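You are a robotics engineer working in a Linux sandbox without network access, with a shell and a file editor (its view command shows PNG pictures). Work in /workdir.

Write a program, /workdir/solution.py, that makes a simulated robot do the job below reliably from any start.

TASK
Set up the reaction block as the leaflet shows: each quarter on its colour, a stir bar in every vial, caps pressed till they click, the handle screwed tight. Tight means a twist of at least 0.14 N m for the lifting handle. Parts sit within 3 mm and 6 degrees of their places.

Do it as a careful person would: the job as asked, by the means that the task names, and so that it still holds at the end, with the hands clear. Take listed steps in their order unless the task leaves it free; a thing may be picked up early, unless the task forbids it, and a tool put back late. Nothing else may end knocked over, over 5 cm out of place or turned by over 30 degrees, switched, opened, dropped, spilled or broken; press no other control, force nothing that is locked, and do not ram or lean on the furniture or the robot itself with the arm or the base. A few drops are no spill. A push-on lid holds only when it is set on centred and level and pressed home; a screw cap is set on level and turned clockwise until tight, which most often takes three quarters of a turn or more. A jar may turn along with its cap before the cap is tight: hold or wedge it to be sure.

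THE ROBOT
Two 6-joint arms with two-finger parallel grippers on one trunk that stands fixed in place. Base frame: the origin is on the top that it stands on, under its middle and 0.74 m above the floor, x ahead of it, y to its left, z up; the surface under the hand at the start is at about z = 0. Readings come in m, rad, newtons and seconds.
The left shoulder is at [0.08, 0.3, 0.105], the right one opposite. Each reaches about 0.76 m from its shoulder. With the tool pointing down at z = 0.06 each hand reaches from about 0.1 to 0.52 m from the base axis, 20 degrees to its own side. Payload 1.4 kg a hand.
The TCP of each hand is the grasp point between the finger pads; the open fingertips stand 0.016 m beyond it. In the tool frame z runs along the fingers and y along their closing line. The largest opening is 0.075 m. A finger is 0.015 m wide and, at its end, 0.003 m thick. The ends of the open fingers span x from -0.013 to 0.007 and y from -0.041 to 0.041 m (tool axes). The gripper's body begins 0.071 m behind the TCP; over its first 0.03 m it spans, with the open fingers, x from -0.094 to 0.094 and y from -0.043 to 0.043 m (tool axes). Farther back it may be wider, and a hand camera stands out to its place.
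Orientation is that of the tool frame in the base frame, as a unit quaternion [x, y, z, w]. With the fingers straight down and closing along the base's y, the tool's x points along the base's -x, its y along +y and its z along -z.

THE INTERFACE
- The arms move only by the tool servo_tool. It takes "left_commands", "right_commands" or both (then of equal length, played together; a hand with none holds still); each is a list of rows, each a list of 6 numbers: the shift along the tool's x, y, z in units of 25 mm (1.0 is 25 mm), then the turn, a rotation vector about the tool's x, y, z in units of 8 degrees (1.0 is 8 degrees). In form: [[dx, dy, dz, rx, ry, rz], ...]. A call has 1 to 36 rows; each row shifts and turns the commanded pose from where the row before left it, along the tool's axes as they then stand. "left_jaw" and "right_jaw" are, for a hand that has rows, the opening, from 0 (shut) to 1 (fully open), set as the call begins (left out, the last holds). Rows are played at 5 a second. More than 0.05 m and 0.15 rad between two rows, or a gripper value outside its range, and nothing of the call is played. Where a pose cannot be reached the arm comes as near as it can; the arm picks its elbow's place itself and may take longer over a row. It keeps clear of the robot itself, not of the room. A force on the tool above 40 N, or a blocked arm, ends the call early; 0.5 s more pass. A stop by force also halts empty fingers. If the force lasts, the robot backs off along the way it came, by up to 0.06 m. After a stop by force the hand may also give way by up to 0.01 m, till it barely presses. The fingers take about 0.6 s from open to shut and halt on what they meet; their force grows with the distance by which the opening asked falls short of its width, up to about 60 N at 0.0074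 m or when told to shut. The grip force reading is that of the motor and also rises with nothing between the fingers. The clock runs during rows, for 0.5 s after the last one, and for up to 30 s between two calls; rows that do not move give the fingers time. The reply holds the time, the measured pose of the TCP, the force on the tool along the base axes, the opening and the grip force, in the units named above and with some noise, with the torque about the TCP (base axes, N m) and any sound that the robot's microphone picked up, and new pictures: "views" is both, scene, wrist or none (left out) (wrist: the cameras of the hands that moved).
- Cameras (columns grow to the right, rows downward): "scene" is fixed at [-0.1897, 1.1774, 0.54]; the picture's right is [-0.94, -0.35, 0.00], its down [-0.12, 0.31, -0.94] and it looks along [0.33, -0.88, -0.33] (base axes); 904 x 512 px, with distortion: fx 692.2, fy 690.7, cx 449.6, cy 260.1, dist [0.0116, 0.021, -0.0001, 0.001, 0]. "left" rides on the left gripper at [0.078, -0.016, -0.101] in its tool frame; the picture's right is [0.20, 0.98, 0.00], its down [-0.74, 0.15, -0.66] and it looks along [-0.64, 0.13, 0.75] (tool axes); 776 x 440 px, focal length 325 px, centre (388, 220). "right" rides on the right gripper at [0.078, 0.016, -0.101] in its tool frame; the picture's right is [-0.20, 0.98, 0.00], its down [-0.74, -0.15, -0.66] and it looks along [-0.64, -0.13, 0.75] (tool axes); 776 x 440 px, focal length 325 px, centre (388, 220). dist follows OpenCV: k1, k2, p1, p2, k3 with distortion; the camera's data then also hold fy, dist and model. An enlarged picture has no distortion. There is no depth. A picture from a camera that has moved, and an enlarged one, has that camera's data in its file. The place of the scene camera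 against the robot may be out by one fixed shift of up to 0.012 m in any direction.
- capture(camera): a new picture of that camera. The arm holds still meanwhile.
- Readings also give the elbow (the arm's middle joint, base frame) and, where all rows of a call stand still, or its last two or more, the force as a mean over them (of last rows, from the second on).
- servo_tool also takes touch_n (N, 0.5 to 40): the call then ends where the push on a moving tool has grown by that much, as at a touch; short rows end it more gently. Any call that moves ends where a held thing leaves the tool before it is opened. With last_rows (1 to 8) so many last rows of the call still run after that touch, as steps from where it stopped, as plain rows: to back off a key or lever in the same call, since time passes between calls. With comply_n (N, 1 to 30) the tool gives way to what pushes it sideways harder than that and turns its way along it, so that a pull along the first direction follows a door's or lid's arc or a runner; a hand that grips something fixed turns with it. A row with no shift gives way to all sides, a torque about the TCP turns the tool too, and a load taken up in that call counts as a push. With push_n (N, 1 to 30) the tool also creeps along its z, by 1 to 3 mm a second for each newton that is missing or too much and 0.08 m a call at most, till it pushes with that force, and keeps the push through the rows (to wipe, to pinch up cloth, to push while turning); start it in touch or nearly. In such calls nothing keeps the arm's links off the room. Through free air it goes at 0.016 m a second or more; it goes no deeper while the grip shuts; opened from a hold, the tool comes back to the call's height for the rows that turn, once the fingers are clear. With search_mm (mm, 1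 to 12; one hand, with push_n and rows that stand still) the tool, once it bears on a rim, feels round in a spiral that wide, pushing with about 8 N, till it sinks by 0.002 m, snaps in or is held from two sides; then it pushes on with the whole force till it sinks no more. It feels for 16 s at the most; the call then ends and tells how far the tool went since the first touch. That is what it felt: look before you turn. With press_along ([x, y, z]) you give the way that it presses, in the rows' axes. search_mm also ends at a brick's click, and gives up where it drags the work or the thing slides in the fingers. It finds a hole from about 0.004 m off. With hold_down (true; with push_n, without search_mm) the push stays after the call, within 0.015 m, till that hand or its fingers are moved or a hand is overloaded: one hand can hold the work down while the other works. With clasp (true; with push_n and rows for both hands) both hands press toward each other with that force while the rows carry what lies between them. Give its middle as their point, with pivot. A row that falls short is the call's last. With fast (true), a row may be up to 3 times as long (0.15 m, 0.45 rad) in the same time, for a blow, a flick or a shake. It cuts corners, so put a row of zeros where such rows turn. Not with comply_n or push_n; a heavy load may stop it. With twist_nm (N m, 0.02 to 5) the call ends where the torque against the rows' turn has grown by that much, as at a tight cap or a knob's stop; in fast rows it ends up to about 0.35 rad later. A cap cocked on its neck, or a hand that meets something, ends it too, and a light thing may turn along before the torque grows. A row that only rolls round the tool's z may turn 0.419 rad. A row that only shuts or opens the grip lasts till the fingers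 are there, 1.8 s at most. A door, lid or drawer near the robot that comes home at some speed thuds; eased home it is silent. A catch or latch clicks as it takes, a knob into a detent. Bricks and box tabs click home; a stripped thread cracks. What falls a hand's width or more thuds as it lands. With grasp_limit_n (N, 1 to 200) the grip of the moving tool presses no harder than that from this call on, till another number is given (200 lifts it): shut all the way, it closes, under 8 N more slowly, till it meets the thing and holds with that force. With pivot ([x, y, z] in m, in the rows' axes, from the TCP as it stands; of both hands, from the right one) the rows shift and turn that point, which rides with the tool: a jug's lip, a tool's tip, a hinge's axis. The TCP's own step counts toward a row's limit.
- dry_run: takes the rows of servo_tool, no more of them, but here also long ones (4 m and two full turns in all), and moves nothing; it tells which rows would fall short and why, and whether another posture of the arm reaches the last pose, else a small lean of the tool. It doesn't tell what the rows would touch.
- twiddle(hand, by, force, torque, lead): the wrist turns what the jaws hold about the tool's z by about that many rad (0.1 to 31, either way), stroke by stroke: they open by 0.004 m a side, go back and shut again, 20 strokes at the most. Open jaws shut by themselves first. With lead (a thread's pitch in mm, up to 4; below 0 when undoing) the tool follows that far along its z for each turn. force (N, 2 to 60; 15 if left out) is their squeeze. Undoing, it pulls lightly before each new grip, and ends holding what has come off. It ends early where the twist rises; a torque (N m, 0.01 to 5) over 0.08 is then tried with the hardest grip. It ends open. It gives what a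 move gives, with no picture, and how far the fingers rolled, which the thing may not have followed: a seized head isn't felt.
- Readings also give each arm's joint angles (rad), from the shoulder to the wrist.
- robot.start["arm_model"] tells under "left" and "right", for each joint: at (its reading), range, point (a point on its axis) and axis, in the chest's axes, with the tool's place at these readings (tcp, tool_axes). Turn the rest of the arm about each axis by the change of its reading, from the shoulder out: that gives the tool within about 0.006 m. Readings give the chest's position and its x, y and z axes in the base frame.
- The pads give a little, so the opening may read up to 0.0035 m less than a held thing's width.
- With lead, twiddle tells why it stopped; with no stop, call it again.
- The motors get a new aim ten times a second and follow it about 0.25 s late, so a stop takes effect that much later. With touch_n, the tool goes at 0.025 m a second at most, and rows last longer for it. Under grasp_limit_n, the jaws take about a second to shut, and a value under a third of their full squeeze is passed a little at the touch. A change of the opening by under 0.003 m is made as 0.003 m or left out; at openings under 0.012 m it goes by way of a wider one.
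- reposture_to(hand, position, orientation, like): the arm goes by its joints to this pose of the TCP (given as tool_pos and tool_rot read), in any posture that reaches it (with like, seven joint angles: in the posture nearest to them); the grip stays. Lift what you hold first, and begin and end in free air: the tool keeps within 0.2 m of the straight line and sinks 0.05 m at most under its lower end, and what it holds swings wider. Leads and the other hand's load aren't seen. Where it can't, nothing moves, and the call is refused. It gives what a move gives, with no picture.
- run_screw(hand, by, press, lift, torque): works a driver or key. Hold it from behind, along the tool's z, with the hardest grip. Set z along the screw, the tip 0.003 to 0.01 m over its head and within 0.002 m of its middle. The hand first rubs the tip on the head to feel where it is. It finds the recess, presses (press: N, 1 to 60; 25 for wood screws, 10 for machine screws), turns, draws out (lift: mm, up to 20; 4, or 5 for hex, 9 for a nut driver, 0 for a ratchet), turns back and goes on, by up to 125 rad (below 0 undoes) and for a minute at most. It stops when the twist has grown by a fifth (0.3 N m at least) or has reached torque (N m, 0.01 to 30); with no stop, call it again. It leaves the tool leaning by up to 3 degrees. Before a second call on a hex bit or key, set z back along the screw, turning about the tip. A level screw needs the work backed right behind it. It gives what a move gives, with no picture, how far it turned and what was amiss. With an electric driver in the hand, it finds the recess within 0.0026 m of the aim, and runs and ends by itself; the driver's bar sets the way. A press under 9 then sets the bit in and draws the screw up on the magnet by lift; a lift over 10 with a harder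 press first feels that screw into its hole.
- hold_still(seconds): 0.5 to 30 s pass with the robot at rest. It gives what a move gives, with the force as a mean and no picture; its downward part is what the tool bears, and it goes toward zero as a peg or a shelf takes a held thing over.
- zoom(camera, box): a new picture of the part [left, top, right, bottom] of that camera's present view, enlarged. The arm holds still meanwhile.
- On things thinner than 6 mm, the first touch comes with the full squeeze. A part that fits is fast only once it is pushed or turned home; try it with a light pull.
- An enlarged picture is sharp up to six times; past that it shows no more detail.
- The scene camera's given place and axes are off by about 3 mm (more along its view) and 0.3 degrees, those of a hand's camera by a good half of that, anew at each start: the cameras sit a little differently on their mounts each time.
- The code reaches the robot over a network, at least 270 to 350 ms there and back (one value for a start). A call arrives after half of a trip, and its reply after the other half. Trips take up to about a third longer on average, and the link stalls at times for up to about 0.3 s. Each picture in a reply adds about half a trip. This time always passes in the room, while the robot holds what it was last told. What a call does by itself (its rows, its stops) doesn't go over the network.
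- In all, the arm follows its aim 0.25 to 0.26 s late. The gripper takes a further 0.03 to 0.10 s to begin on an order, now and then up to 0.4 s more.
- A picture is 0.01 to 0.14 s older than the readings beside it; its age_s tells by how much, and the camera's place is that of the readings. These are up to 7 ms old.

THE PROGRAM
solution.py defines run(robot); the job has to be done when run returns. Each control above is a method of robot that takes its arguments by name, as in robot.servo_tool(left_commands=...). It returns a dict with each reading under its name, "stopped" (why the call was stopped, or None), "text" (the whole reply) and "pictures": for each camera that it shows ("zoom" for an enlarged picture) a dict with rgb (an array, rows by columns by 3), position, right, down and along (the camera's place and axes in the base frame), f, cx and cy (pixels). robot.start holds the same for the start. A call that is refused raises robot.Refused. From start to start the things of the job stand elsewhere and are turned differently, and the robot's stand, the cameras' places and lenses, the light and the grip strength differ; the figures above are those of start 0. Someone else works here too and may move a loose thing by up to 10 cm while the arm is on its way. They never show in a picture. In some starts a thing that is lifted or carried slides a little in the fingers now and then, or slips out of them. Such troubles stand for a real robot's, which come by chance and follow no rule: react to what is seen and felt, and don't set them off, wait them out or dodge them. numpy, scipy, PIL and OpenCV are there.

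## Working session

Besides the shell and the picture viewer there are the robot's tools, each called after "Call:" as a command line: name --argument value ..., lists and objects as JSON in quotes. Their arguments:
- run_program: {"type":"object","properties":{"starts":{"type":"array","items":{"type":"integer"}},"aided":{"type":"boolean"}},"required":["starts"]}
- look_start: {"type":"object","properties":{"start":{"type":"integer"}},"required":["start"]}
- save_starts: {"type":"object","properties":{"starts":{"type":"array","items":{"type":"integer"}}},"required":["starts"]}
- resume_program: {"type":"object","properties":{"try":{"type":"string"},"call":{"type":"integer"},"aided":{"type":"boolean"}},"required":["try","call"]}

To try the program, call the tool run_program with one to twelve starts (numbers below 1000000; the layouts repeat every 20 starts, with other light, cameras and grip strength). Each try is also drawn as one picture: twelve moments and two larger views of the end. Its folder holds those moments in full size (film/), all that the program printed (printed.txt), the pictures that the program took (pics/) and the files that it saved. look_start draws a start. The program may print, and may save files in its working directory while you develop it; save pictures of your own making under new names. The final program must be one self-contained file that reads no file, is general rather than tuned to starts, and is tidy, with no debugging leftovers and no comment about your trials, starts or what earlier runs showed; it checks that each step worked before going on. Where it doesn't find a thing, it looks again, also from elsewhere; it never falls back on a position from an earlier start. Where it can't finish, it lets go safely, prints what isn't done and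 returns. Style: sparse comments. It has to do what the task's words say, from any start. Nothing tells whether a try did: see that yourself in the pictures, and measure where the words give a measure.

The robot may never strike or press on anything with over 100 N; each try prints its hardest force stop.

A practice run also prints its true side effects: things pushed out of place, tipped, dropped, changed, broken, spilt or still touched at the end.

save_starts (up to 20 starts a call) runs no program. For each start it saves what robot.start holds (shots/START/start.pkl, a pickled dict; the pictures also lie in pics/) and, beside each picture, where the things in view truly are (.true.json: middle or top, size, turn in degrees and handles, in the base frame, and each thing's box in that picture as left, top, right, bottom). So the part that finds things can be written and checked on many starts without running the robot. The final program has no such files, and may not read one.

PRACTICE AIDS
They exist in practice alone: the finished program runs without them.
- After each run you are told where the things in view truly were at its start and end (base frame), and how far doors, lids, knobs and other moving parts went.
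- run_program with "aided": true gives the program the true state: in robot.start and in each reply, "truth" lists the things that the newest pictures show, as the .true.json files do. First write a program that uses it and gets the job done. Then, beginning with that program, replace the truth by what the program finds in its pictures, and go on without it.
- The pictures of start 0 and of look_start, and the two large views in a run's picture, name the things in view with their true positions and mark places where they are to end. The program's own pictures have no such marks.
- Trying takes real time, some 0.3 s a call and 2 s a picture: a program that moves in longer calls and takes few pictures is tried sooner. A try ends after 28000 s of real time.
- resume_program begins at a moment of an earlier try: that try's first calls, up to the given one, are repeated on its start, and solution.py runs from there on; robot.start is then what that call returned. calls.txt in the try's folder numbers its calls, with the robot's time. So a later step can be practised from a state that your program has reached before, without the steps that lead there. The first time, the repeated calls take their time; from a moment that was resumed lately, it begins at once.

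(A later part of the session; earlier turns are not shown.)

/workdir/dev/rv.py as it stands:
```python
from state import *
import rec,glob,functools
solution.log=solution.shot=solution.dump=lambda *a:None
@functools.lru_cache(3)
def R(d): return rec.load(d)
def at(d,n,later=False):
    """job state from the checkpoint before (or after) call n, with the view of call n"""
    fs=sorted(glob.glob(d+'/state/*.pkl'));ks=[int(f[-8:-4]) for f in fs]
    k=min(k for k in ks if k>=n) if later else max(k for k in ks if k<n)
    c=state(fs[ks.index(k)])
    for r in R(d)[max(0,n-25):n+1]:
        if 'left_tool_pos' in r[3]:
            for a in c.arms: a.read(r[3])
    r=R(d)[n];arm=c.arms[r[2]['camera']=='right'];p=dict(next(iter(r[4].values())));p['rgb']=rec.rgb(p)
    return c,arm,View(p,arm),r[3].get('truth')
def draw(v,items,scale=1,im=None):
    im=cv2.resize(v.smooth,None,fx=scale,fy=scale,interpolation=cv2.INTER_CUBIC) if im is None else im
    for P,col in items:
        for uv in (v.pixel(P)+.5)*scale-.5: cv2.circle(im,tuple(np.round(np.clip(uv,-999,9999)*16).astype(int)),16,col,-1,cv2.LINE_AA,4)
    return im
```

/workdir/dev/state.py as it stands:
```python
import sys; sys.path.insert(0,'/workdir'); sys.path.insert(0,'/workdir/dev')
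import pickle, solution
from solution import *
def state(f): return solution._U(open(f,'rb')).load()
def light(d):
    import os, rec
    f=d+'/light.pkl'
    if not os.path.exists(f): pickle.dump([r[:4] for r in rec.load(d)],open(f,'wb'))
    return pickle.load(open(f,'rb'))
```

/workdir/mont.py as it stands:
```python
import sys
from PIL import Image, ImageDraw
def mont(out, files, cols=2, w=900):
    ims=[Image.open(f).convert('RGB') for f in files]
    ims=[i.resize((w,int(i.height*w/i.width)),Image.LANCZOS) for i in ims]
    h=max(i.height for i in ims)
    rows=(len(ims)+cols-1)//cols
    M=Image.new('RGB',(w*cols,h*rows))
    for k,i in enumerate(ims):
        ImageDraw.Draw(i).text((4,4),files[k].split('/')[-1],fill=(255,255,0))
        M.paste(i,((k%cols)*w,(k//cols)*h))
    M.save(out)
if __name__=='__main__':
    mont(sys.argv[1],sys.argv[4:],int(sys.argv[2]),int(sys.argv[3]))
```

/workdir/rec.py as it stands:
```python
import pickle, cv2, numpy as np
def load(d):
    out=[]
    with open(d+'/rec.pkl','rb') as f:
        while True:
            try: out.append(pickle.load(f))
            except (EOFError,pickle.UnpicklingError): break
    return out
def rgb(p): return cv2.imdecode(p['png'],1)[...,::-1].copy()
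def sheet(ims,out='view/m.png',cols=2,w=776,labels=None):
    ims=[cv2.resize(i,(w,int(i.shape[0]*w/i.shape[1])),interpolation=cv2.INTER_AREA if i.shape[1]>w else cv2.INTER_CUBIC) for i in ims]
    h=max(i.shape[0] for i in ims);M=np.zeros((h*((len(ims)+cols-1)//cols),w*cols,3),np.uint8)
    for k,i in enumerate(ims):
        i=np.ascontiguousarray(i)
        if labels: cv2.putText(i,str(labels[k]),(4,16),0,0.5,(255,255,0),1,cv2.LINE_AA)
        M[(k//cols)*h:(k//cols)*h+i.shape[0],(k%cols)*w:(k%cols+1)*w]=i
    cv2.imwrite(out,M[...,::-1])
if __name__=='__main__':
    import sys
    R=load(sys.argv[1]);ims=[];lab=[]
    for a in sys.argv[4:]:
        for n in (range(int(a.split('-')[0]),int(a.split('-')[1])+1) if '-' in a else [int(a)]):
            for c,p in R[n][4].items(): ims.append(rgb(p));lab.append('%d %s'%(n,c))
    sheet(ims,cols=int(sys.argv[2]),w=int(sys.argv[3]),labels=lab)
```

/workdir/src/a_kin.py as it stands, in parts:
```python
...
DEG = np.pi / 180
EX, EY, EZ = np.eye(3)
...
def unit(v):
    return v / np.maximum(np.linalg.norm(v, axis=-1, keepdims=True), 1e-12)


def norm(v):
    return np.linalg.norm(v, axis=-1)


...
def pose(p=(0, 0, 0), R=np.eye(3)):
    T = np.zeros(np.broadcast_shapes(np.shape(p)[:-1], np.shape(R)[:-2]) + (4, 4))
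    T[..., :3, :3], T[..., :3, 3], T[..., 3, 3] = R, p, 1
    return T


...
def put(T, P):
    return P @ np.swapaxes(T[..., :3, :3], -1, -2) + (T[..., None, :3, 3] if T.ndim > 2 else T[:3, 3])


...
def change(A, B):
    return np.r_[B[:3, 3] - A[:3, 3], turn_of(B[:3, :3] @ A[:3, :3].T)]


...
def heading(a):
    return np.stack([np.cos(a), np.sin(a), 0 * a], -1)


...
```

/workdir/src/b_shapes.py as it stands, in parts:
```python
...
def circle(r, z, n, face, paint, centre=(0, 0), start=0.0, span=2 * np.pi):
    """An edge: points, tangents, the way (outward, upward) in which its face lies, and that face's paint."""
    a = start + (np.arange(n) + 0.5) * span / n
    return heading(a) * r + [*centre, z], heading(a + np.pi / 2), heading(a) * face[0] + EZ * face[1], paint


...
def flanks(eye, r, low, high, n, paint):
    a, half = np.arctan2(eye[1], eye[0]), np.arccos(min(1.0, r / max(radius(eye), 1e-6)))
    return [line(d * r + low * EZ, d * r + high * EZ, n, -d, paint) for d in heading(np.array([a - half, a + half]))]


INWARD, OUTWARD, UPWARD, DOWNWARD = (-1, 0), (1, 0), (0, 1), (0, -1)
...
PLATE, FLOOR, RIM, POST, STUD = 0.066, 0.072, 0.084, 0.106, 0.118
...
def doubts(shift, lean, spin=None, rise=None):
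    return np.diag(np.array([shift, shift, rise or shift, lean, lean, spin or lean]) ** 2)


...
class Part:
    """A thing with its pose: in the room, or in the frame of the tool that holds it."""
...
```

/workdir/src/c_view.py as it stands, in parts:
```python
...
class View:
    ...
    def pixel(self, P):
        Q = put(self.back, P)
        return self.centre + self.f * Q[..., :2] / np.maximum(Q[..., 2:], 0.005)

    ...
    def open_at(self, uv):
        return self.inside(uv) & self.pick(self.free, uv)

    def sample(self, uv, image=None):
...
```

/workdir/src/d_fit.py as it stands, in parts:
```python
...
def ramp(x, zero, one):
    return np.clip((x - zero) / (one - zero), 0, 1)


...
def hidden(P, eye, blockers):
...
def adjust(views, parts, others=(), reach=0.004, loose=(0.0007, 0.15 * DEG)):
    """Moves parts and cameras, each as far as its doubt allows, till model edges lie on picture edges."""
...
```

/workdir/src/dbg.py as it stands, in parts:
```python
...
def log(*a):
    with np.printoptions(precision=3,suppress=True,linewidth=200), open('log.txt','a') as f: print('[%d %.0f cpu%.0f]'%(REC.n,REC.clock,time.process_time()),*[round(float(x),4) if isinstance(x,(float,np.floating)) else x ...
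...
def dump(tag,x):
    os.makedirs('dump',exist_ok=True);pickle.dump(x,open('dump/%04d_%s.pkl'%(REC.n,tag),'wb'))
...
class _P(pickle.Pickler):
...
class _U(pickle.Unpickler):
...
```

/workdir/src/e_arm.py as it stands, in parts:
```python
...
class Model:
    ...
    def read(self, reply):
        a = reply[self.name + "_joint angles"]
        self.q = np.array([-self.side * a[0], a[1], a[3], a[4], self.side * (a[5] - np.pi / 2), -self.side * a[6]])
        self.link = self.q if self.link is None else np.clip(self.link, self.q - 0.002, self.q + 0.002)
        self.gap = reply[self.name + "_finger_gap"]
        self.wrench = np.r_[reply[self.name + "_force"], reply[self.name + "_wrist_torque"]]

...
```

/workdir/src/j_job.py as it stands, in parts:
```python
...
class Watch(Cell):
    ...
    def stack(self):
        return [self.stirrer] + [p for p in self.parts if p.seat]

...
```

View /workdir/view/m.png

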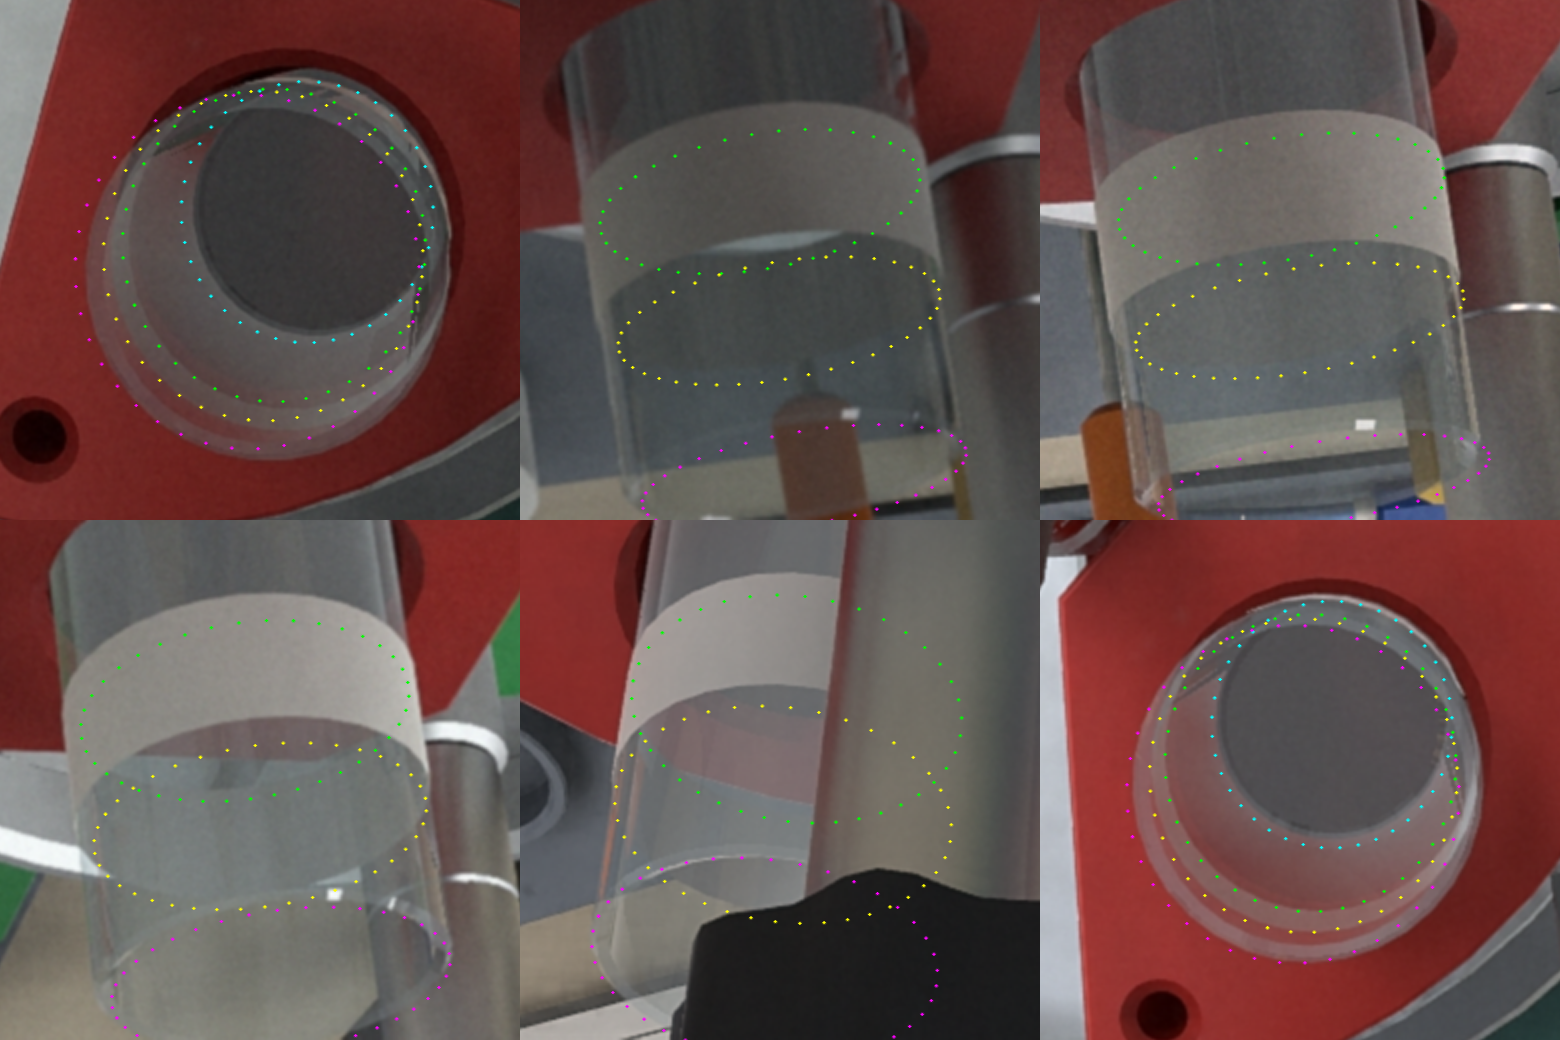

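```bash
cd /workdir && cat > dev/v3.py <<'E'
from rv import *
import re
data=[]
for s in (0,2,3,5,7,9):
    d=f'/workdir/runs/012_start{s}';L=open(d+'/log.txt').read().split('\n')
    i0=[k for k,l in enumerate(L) if 'PLAN Bar' in l][0];i1=[k for k,l in enumerate(L) if '] bar 0' in l][0]
    ns=[int(L[i0].split()[0][1:]),int(L[i1].split()[0][1:])]+[int(l.split()[0][1:]) for l in L[i0:i1] if '] register' in l][:1]
    for n in ns:
        c,arm,v,T=at(d,n,True)
        vial=[p for p in c.stack() if isinstance(p.shape,Vial)][0];marks=[p for p in c.stack() if not isinstance(p.shape,(Vial,Bar))]
        for p in marks[1:2]: p.doubt=doubts(.001,.003,.01,.0002)
        for r in (.006,.002,.001): adjust([v],marks,(),r,(.005,.02))
        V=vial.seat.T;V[2,3]=c.stirrer.T[2,3]+.0775
        data.append((s,n,v,V,marks));v.traces=[]
        print(s,n,[round(float(p.match),2) for p in marks],[p.points for p in marks],round(v.f),np.degrees(np.arccos(unit(v.eye-V[:3,3])[2])).round(),np.sqrt(np.diag(v.spread)[:3]).round(5)*1e3)
with open('v3.pkl','wb') as f: solution._P(f).dump(data)
E
cd dev && python3 v3.py
```

```text
0 182 [0.72, 0.76, 0.6] [68, 72, 34] 1052 6.0 [0.88 0.9  0.29]
0 214 [0.61, 0.56, 0.71] [56, 55, 81] 994 25.0 [0.79 0.82 0.59]
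0 196 [0.87, 0.75, 0.72] [71, 78, 72] 622 41.0 [0.43 0.45 0.43]
2 141 [0.84, 0.79, 0.87] [23, 64, 60] 1079 42.0 [0.59 0.77 0.59]
2 170 [0.48, 0.79, 0.46] [32, 79, 26] 1295 6.0 [1.02 0.83 0.37]
2 151 [0.89, 0.76, 0.72] [71, 82, 90] 614 41.0 [0.5  0.54 0.48]
3 230 [0.84, 0.62, 0.72] [88, 76, 33] 1110 50.0 [0.76 0.57 0.5 ]
3 258 [0.77, 0.59, 0.65] [10, 49, 56] 1010 30.0 [1.44 1.11 0.77]
3 245 [0.16, 0.8, 0.55] [1, 28, 30] 1069 31.0 [1.07 1.14 0.75]
5 182 [0.78, 0.79, 0.53] [67, 73, 37] 974 6.0 [0.82 0.86 0.3 ]
5 215 [0.9, 0.68, 0.62] [58, 52, 71] 1322 26.0 [0.9  0.8  0.68]
5 196 [0.83, 0.75, 0.78] [84, 76, 66] 620 42.0 [0.4  0.46 0.43]
7 181 [0.68, 0.55, 0.69] [68, 68, 34] 1075 58.0 [1.1  0.47 0.53]
7 212 [0.48, 0.65, 0.55] [8, 58, 21] 1350 12.0 [1.39 1.39 0.55]
7 196 [0.87, 0.75, 0.8] [64, 78, 76] 620 43.0 [0.41 0.47 0.47]
9 186 [0.64, 0.64, 0.85] [80, 72, 37] 1045 56.0 [0.94 0.43 0.54]
9 215 [0.37, 0.73, 0.5] [17, 56, 18] 1377 8.0 [1.46 1.44 0.57]
9 201 [0.92, 0.75, 0.77] [74, 75, 69] 619 42.0 [0.39 0.43 0.42]
```

```bash
cd /workdir && cat > dev/v4.py <<'E'
from rv import *
data=solution._U(open('v3.pkl','rb')).load();ims=[];lab=[]
for s,n,v,V,marks in data:
    if (s,n) in ((0,214),(2,170),(3,258),(5,215),(7,212),(9,215)):
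        u=v.pixel(put(V,EZ*.04));r=v.f*.03/norm(v.eye-put(V,EZ*.04));k=260/r
        ims.append(cv2.warpAffine(v.smooth,np.array([[k,0,260-k*u[0]],[0,k,260-k*u[1]]]),(520,520),flags=cv2.INTER_CUBIC));lab.append((s,n))
rec.sheet(ims,'/workdir/view/m.png',3,520,lab)
E
cd dev && python3 v4.py
```

```text
(no output)
```

View /workdir/view/m.png

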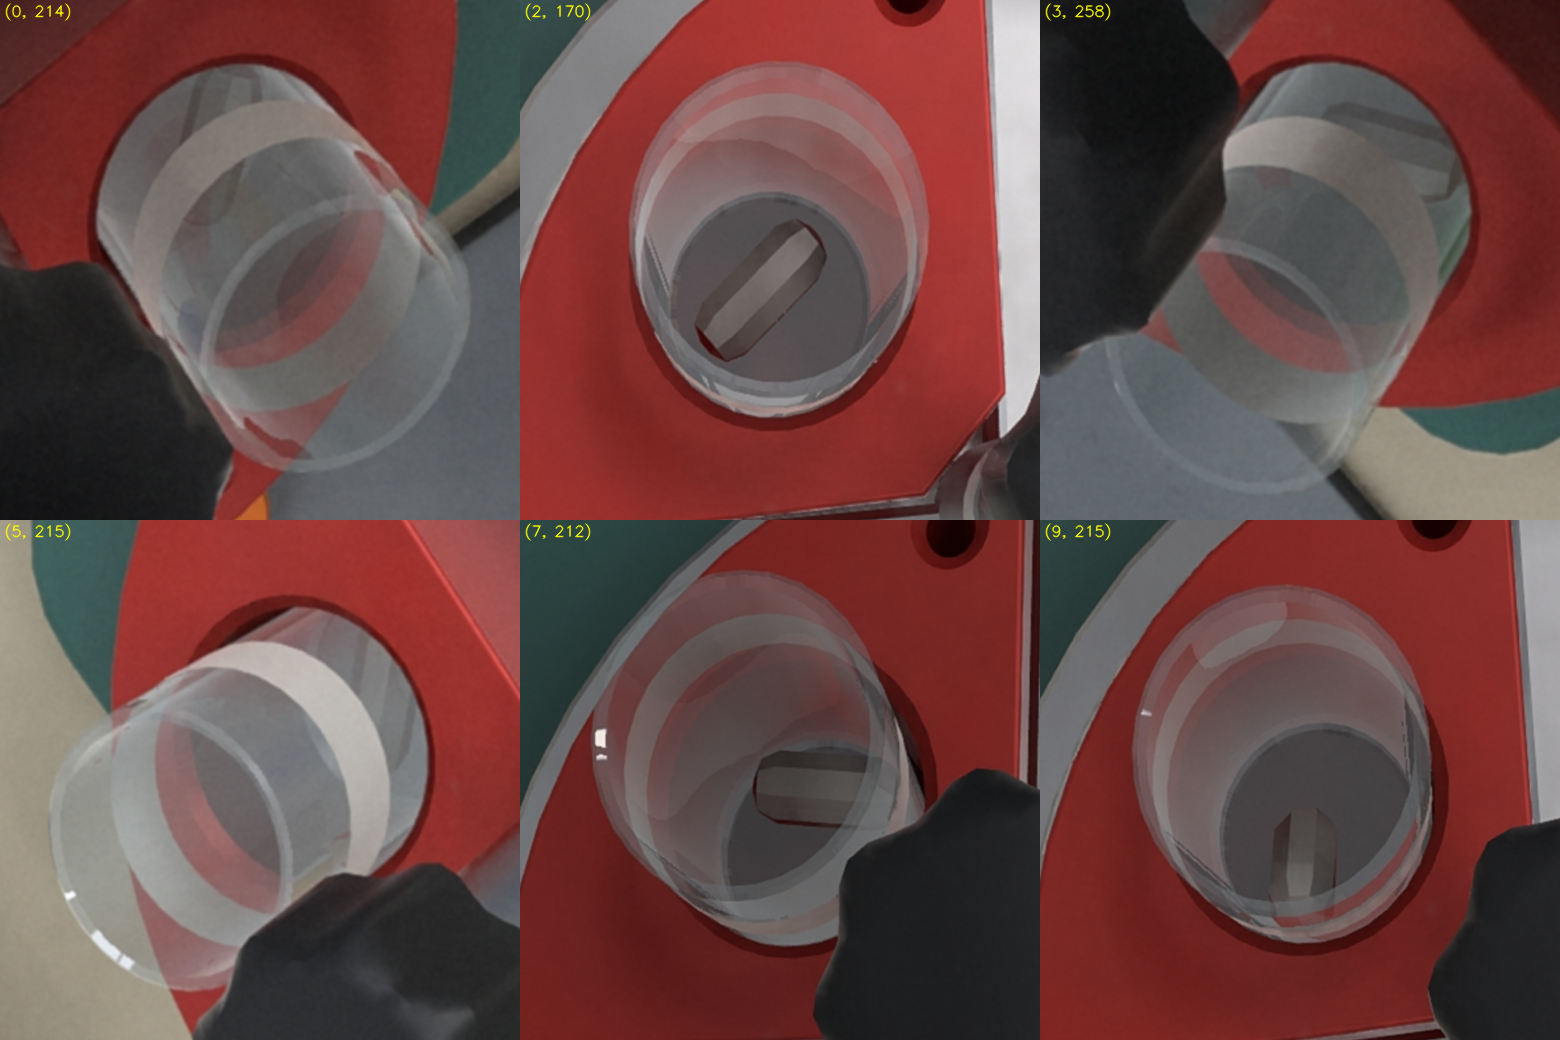

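```bash
cd /workdir && python3 mont.py view/m.png 3 520 runs/012_start2/shot/{0196,0209,0227}_register.jpg runs/012_start7/shot/{0228,0242,0259}_register.jpg runs/012_start0/shot/{0234,0245}_register.jpg runs/012_start9/shot/0252_register.jpg
```

```text
(no output)
```

View /workdir/view/m.png

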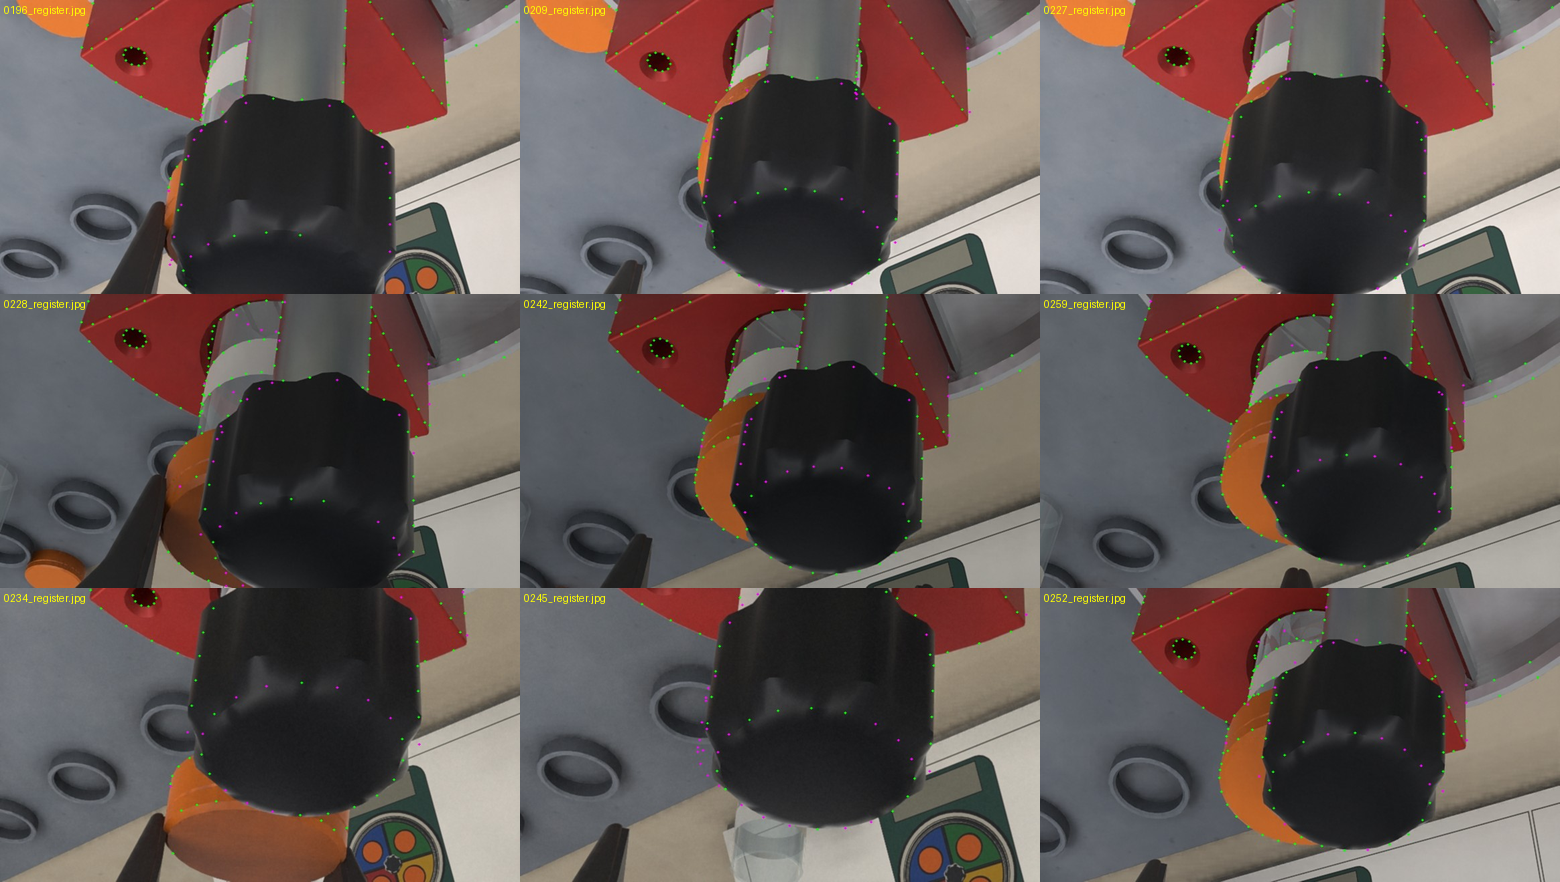

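```bash
cd /workdir && ls runs/012_start5/shot | tail -12 | tr '\n' ' '; ls runs/012_start5/film runs/012_start3/film| tr '\n' ' '; python3 mont.py view/m.png 3 520 runs/012_start5/shot/{0255,0274,0306}_register.jpg $(ls runs/012_start5/shot/*register.jpg | tail -5 | head -1) runs/012_start3/shot/{0286,0305}_register.jpg
```

```text
0226_inspect.jpg 0237_register.jpg 0241_register.jpg 0242_register.jpg 0255_register.jpg 0274_register.jpg 0277_inspect.jpg 0287_register.jpg 0292_register.jpg 0294_register.jpg 0297_register.jpg 0306_register.jpg runs/012_start3/film: 00_0s.png 01_29s.png 02_65s.png 03_94s.png 04_125s.png 05_173s.png 06_240s.png 07_320s.png 08_404s.png 09_501s.png 10_653s.png 11_765s.png  runs/012_start5/film: 00_0s.png 01_29s.png 02_59s.png 03_87s.png 04_119s.png 05_164s.png 06_207s.png 07_267s.png 08_343s.png 09_438s.png 10_541s.png 11_666s.png 
```

View /workdir/view/m.png

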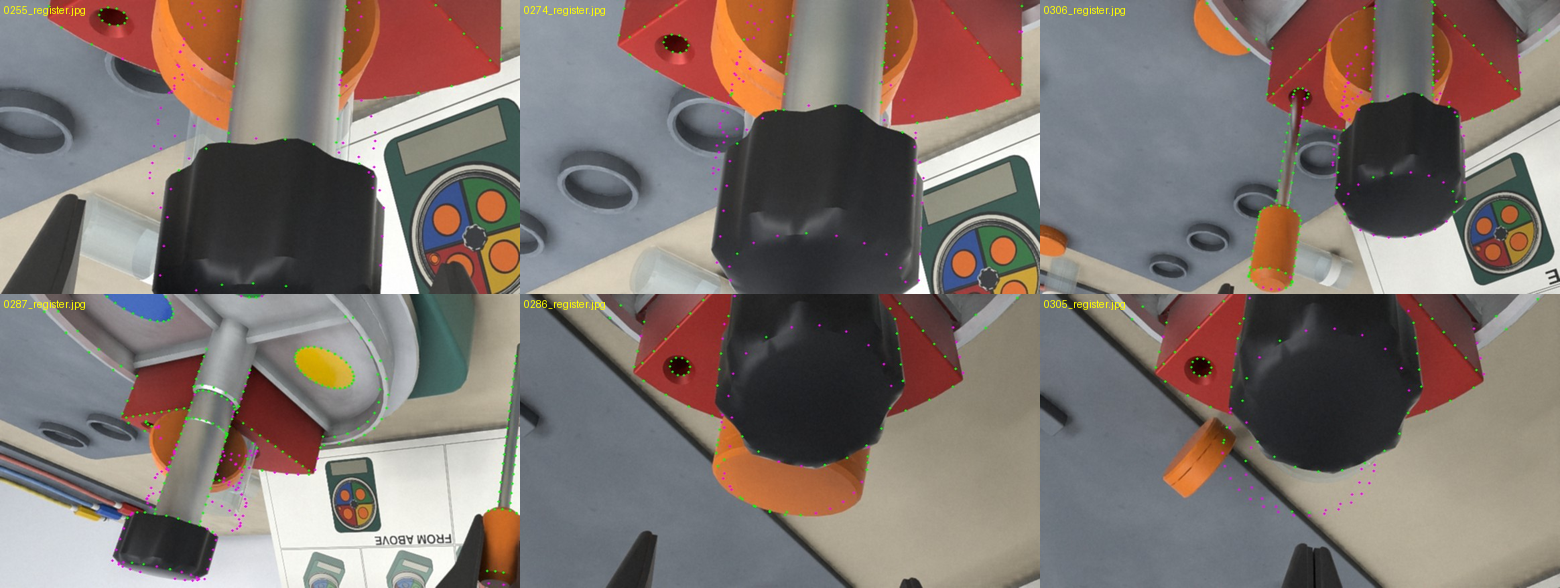

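```bash
cd /workdir && cat > dev/v5.py <<'E'
from rv import *
from scipy.ndimage import maximum_filter
data=solution._U(open('v3.pkl','rb')).load()
data=[d for d in data if (d[0],d[1]) not in ((3,245),)]
E=[(.0133,.0373,UPWARD,'band'),(.0133,.0473,DOWNWARD,'band'),(.0132,.062,INWARD,'glass')]
class V2(Vial):
    def edges(s,eye): return [circle(r,z,36,f,p) for r,z,f,p in E]+flanks(eye,.0133,.0373,.0473,4,'band')+flanks(eye,.0132,0,.062,12,'glass')
P={}
for s in (0,2,3,5,7,9):
    D=[d for d in data if d[0]==s];p=Part(V2(),D[0][3].copy(),doubts(.001,1e-4,1e-4,.0002))
    for r in (.002,.001): adjust([d[2] for d in D],[p],D[0][4],r,(.0001,.02*DEG))
    print(s,change(D[0][3],p.T)[:3].round(4)*1e3,round(p.match,2));P[s]=p
Rs=np.arange(.009,.015,.0001);Zs=np.arange(-.002,.066,.0002);M=np.zeros((len(Zs),len(Rs)));N=M+1e-9
a=np.arange(48)*np.pi/24
for s,n,v,V,marks in data:
    g=cv2.GaussianBlur(np.log(v.smooth.astype(np.float32)+20),(0,0),.8);gx=cv2.Sobel(g,-1,1,0);gy=cv2.Sobel(g,-1,0,1)
    T=P[s].T
    for j,z in enumerate(Zs):
        ok=~hidden(put(T,heading(a)*.0125+z*EZ),v.eye,[(m.shape,m.T) for m in marks]) if j%5==0 else ok
        if not ok.any(): continue
        Q=heading(a[ok])[None]*Rs[:,None,None]+z*EZ
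        uv=v.pixel(put(T,Q.reshape(-1,3)));t=unit(v.pixel(put(T,(Q+1e-4*heading(a[ok]+np.pi/2)).reshape(-1,3)))-uv)
        G=norm(v.sample(uv,gx)*t[:,1:]-v.sample(uv,gy)*t[:,:1])*v.f/1000;o=v.open_at(uv)
        M[j]+=(G/(G+.25)*o).reshape(len(Rs),-1).sum(1);N[j]+=o.reshape(len(Rs),-1).sum(1)
S=M/(N+20);pk=np.argwhere((S==maximum_filter(S,(13,7)))&(S>.3))
for j,i in sorted(pk,key=lambda k:-S[k[0],k[1]])[:12]: print('z %.1f R %.1f  %.3f'%(Zs[j]*1e3,Rs[i]*1e3,S[j,i]))
cv2.imwrite('/workdir/view/m.png',cv2.resize(cv2.applyColorMap(np.uint8(255*ramp(S.T[::-1],.15,S.max())),cv2.COLORMAP_INFERNO),None,fx=4,fy=4))
E
cd dev && python3 v5.py
```

```text
0 [ 1.1  1.2 -0.1] 0.73
2 [ 0.3  0.1 -0.2] 0.77
3 [ 1.2 -0.3 -0.2] 0.61
5 [ 0.8  1.1 -0.2] 0.75
7 [ 0.2  0.6 -0.2] 0.76
9 [-0.2  0.4 -0.3] 0.69
z 2.0 R 12.3  0.574
z 47.6 R 13.7  0.548
z 37.6 R 13.8  0.539
z 27.2 R 14.5  0.536
z 61.0 R 13.0  0.467
z 61.4 R 13.9  0.459
z 5.0 R 13.6  0.393
z 14.0 R 12.9  0.390
z 12.4 R 11.5  0.389
z 11.0 R 12.7  0.385
z 13.0 R 14.1  0.385
z 15.2 R 11.1  0.383
```

View /workdir/view/m.png

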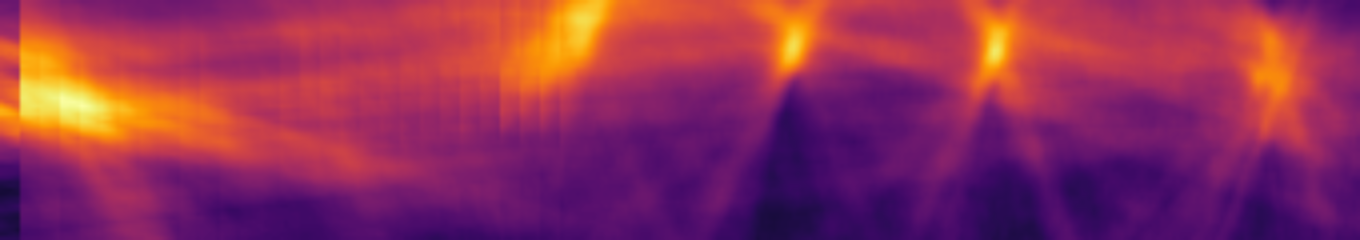

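```bash
cd /workdir/dev && python3 - <<'E'
s=open('v5.py').read()
s=s.replace("E=[(.0133,.0373,UPWARD,'band'),(.0133,.0473,DOWNWARD,'band'),(.0132,.062,INWARD,'glass')]","E=[(.01375,.0376,UPWARD,'band'),(.01375,.0476,DOWNWARD,'band'),(.0138,.0614,INWARD,'glass'),(.0129,.0614,OUTWARD,'glass'),(.0123,.002,INWARD,'glass')]")
s=s.replace("flanks(eye,.0133,.0373,.0473,4,'band')+flanks(eye,.0132","flanks(eye,.01375,.0376,.0476,4,'band')+flanks(eye,.0137")
open('v5.py','w').write(s)
E
python3 v5.py; cat > v6.py <<'E'
from rv import *
from scipy.ndimage import maximum_filter
data=solution._U(open('v3.pkl','rb')).load()
Rs=np.arange(.005,.016,.0001);Zs=np.arange(-.006,.078,.0002);M=np.zeros((len(Zs),len(Rs)));N=M+1e-9
a=np.arange(48)*np.pi/24
for s,n,v,V,marks in data:
    if s==2 or marks[0].points<50: continue
    g=cv2.GaussianBlur(np.log(v.smooth.astype(np.float32)+20),(0,0),.8);gx=cv2.Sobel(g,-1,1,0);gy=cv2.Sobel(g,-1,0,1)
    T=marks[0].T@pose(EZ*POST);print(s,n,change(T,marks[2].T).round(4)*1e3)
    for j,z in enumerate(Zs):
        Q=heading(a)[None]*Rs[:,None,None]+z*EZ
        uv=v.pixel(put(T,Q.reshape(-1,3)));t=unit(v.pixel(put(T,(Q+1e-4*heading(a+np.pi/2)).reshape(-1,3)))-uv)
        G=norm(v.sample(uv,gx)*t[:,1:]-v.sample(uv,gy)*t[:,:1])*v.f/1000;o=v.open_at(uv)
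        M[j]+=(G/(G+.25)*o).reshape(len(Rs),-1).sum(1);N[j]+=o.reshape(len(Rs),-1).sum(1)
S=M/(N+20);pk=np.argwhere((S==maximum_filter(S,(9,7)))&(S>.2))
for j,i in sorted(pk,key=lambda k:-S[k[0],k[1]])[:14]: print('z %.1f R %.1f  %.3f'%(Zs[j]*1e3,Rs[i]*1e3,S[j,i]))
E
python3 v6.py
```

```text
0 [ 1.3  0.8 -0.2] 0.76
2 [ 0.6 -0.2 -0.3] 0.77
3 [ 0.6 -0.4 -0.2] 0.68
5 [ 0.8  0.8 -0.2] 0.75
7 [ 0.6  0.9 -0.4] 0.82
9 [ 0.3  0.3 -0.4] 0.76
z 37.6 R 13.9  0.650
z 47.6 R 13.9  0.649
z 61.4 R 13.7  0.561
z -1.0 R 12.8  0.558
z 1.0 R 12.6  0.552
z 26.8 R 14.0  0.545
z 27.8 R 14.9  0.539
z 61.4 R 12.3  0.481
z 9.0 R 11.4  0.426
z 31.2 R 14.1  0.424
z 31.4 R 14.9  0.412
z 14.0 R 13.0  0.386
0 182 [ 4.0000e-01 -1.2000e+00 -9.0000e-01  1.2700e+01  6.1000e+00 -1.7414e+03]
0 214 [ 0.0000e+00 -4.0000e-01 -6.0000e-01  2.4000e+00  7.2000e+00 -1.7394e+03]
0 196 [ 5.0000e-01  2.0000e-01  3.0000e-01 -1.7200e+01  2.2000e+00 -1.7384e+03]
3 230 [-3.0000e-01  3.0000e-01  8.0000e-01 -9.1000e+00  3.8000e+00 -1.6245e+03]
5 182 [-2.000e-01 -2.000e-01 -1.000e-01 -6.000e+00  5.300e+00 -1.052e+02]
5 215 [ 1.000e-01  1.000e-01 -1.000e-01 -1.700e+00  5.600e+00 -1.058e+02]
5 196 [ 3.000e-01  1.000e-01  4.000e-01 -5.800e+00  1.360e+01 -1.054e+02]
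7 181 [-1.000e-01  2.000e-01  9.000e-01  4.100e+00  1.650e+01 -7.838e+02]
7 196 [-5.000e-01 -1.000e-01  1.200e+00 -6.400e+00  1.350e+01 -7.826e+02]
9 186 [ -0.3  -0.1   0.8 -11.2   7.6 -26.5]
9 201 [ -0.6  -0.1   1.4  -2.9  13.2 -27.6]
z -0.0 R 7.0  0.567
z -1.0 R 8.1  0.566
z 13.6 R 7.1  0.482
z 74.2 R 11.6  0.468
z -2.4 R 6.4  0.463
z 56.8 R 13.5  0.457
z 75.6 R 10.9  0.457
z -2.6 R 5.1  0.450
z 71.2 R 13.6  0.443
z -4.2 R 5.5  0.441
z 72.8 R 12.3  0.438
z 68.8 R 14.0  0.437
z 12.6 R 5.1  0.414
z -5.0 R 6.5  0.410
```

```bash
cd /workdir && python3 mont.py view/m.png 3 520 runs/012_start2/shot/{0172,0174}_inspect.jpg runs/012_start5/shot/{0217,0219}_inspect.jpg runs/012_start3/shot/0148_inspect.jpg runs/012_start9/shot/0159_inspect.jpg; grep -E "\] Cap " runs/012_start[25]/log.txt
```

```text
runs/012_start2/log.txt:[53 141 cpu22] Cap [ 290.058 -307.676    4.995] 0.6262
runs/012_start2/log.txt:[53 141 cpu22] Cap [405.728 -51.891  10.391] 0.7901
runs/012_start2/log.txt:[53 141 cpu22] Cap [316.009 -46.099   9.471] 1.0337
runs/012_start2/log.txt:[53 141 cpu22] Cap [347.838   8.828  12.458] 0.5999
runs/012_start5/log.txt:[53 136 cpu22] Cap [ 257.444 -194.673    9.784] 1.1157
runs/012_start5/log.txt:[53 136 cpu22] Cap [ 373.218 -373.295    6.369] 1.1703
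runs/012_start5/log.txt:[53 136 cpu22] Cap [370.792 -83.281   5.096] 0.6328
runs/012_start5/log.txt:[53 136 cpu22] Cap [ 261.524 -380.744    8.569] 9.8395
```

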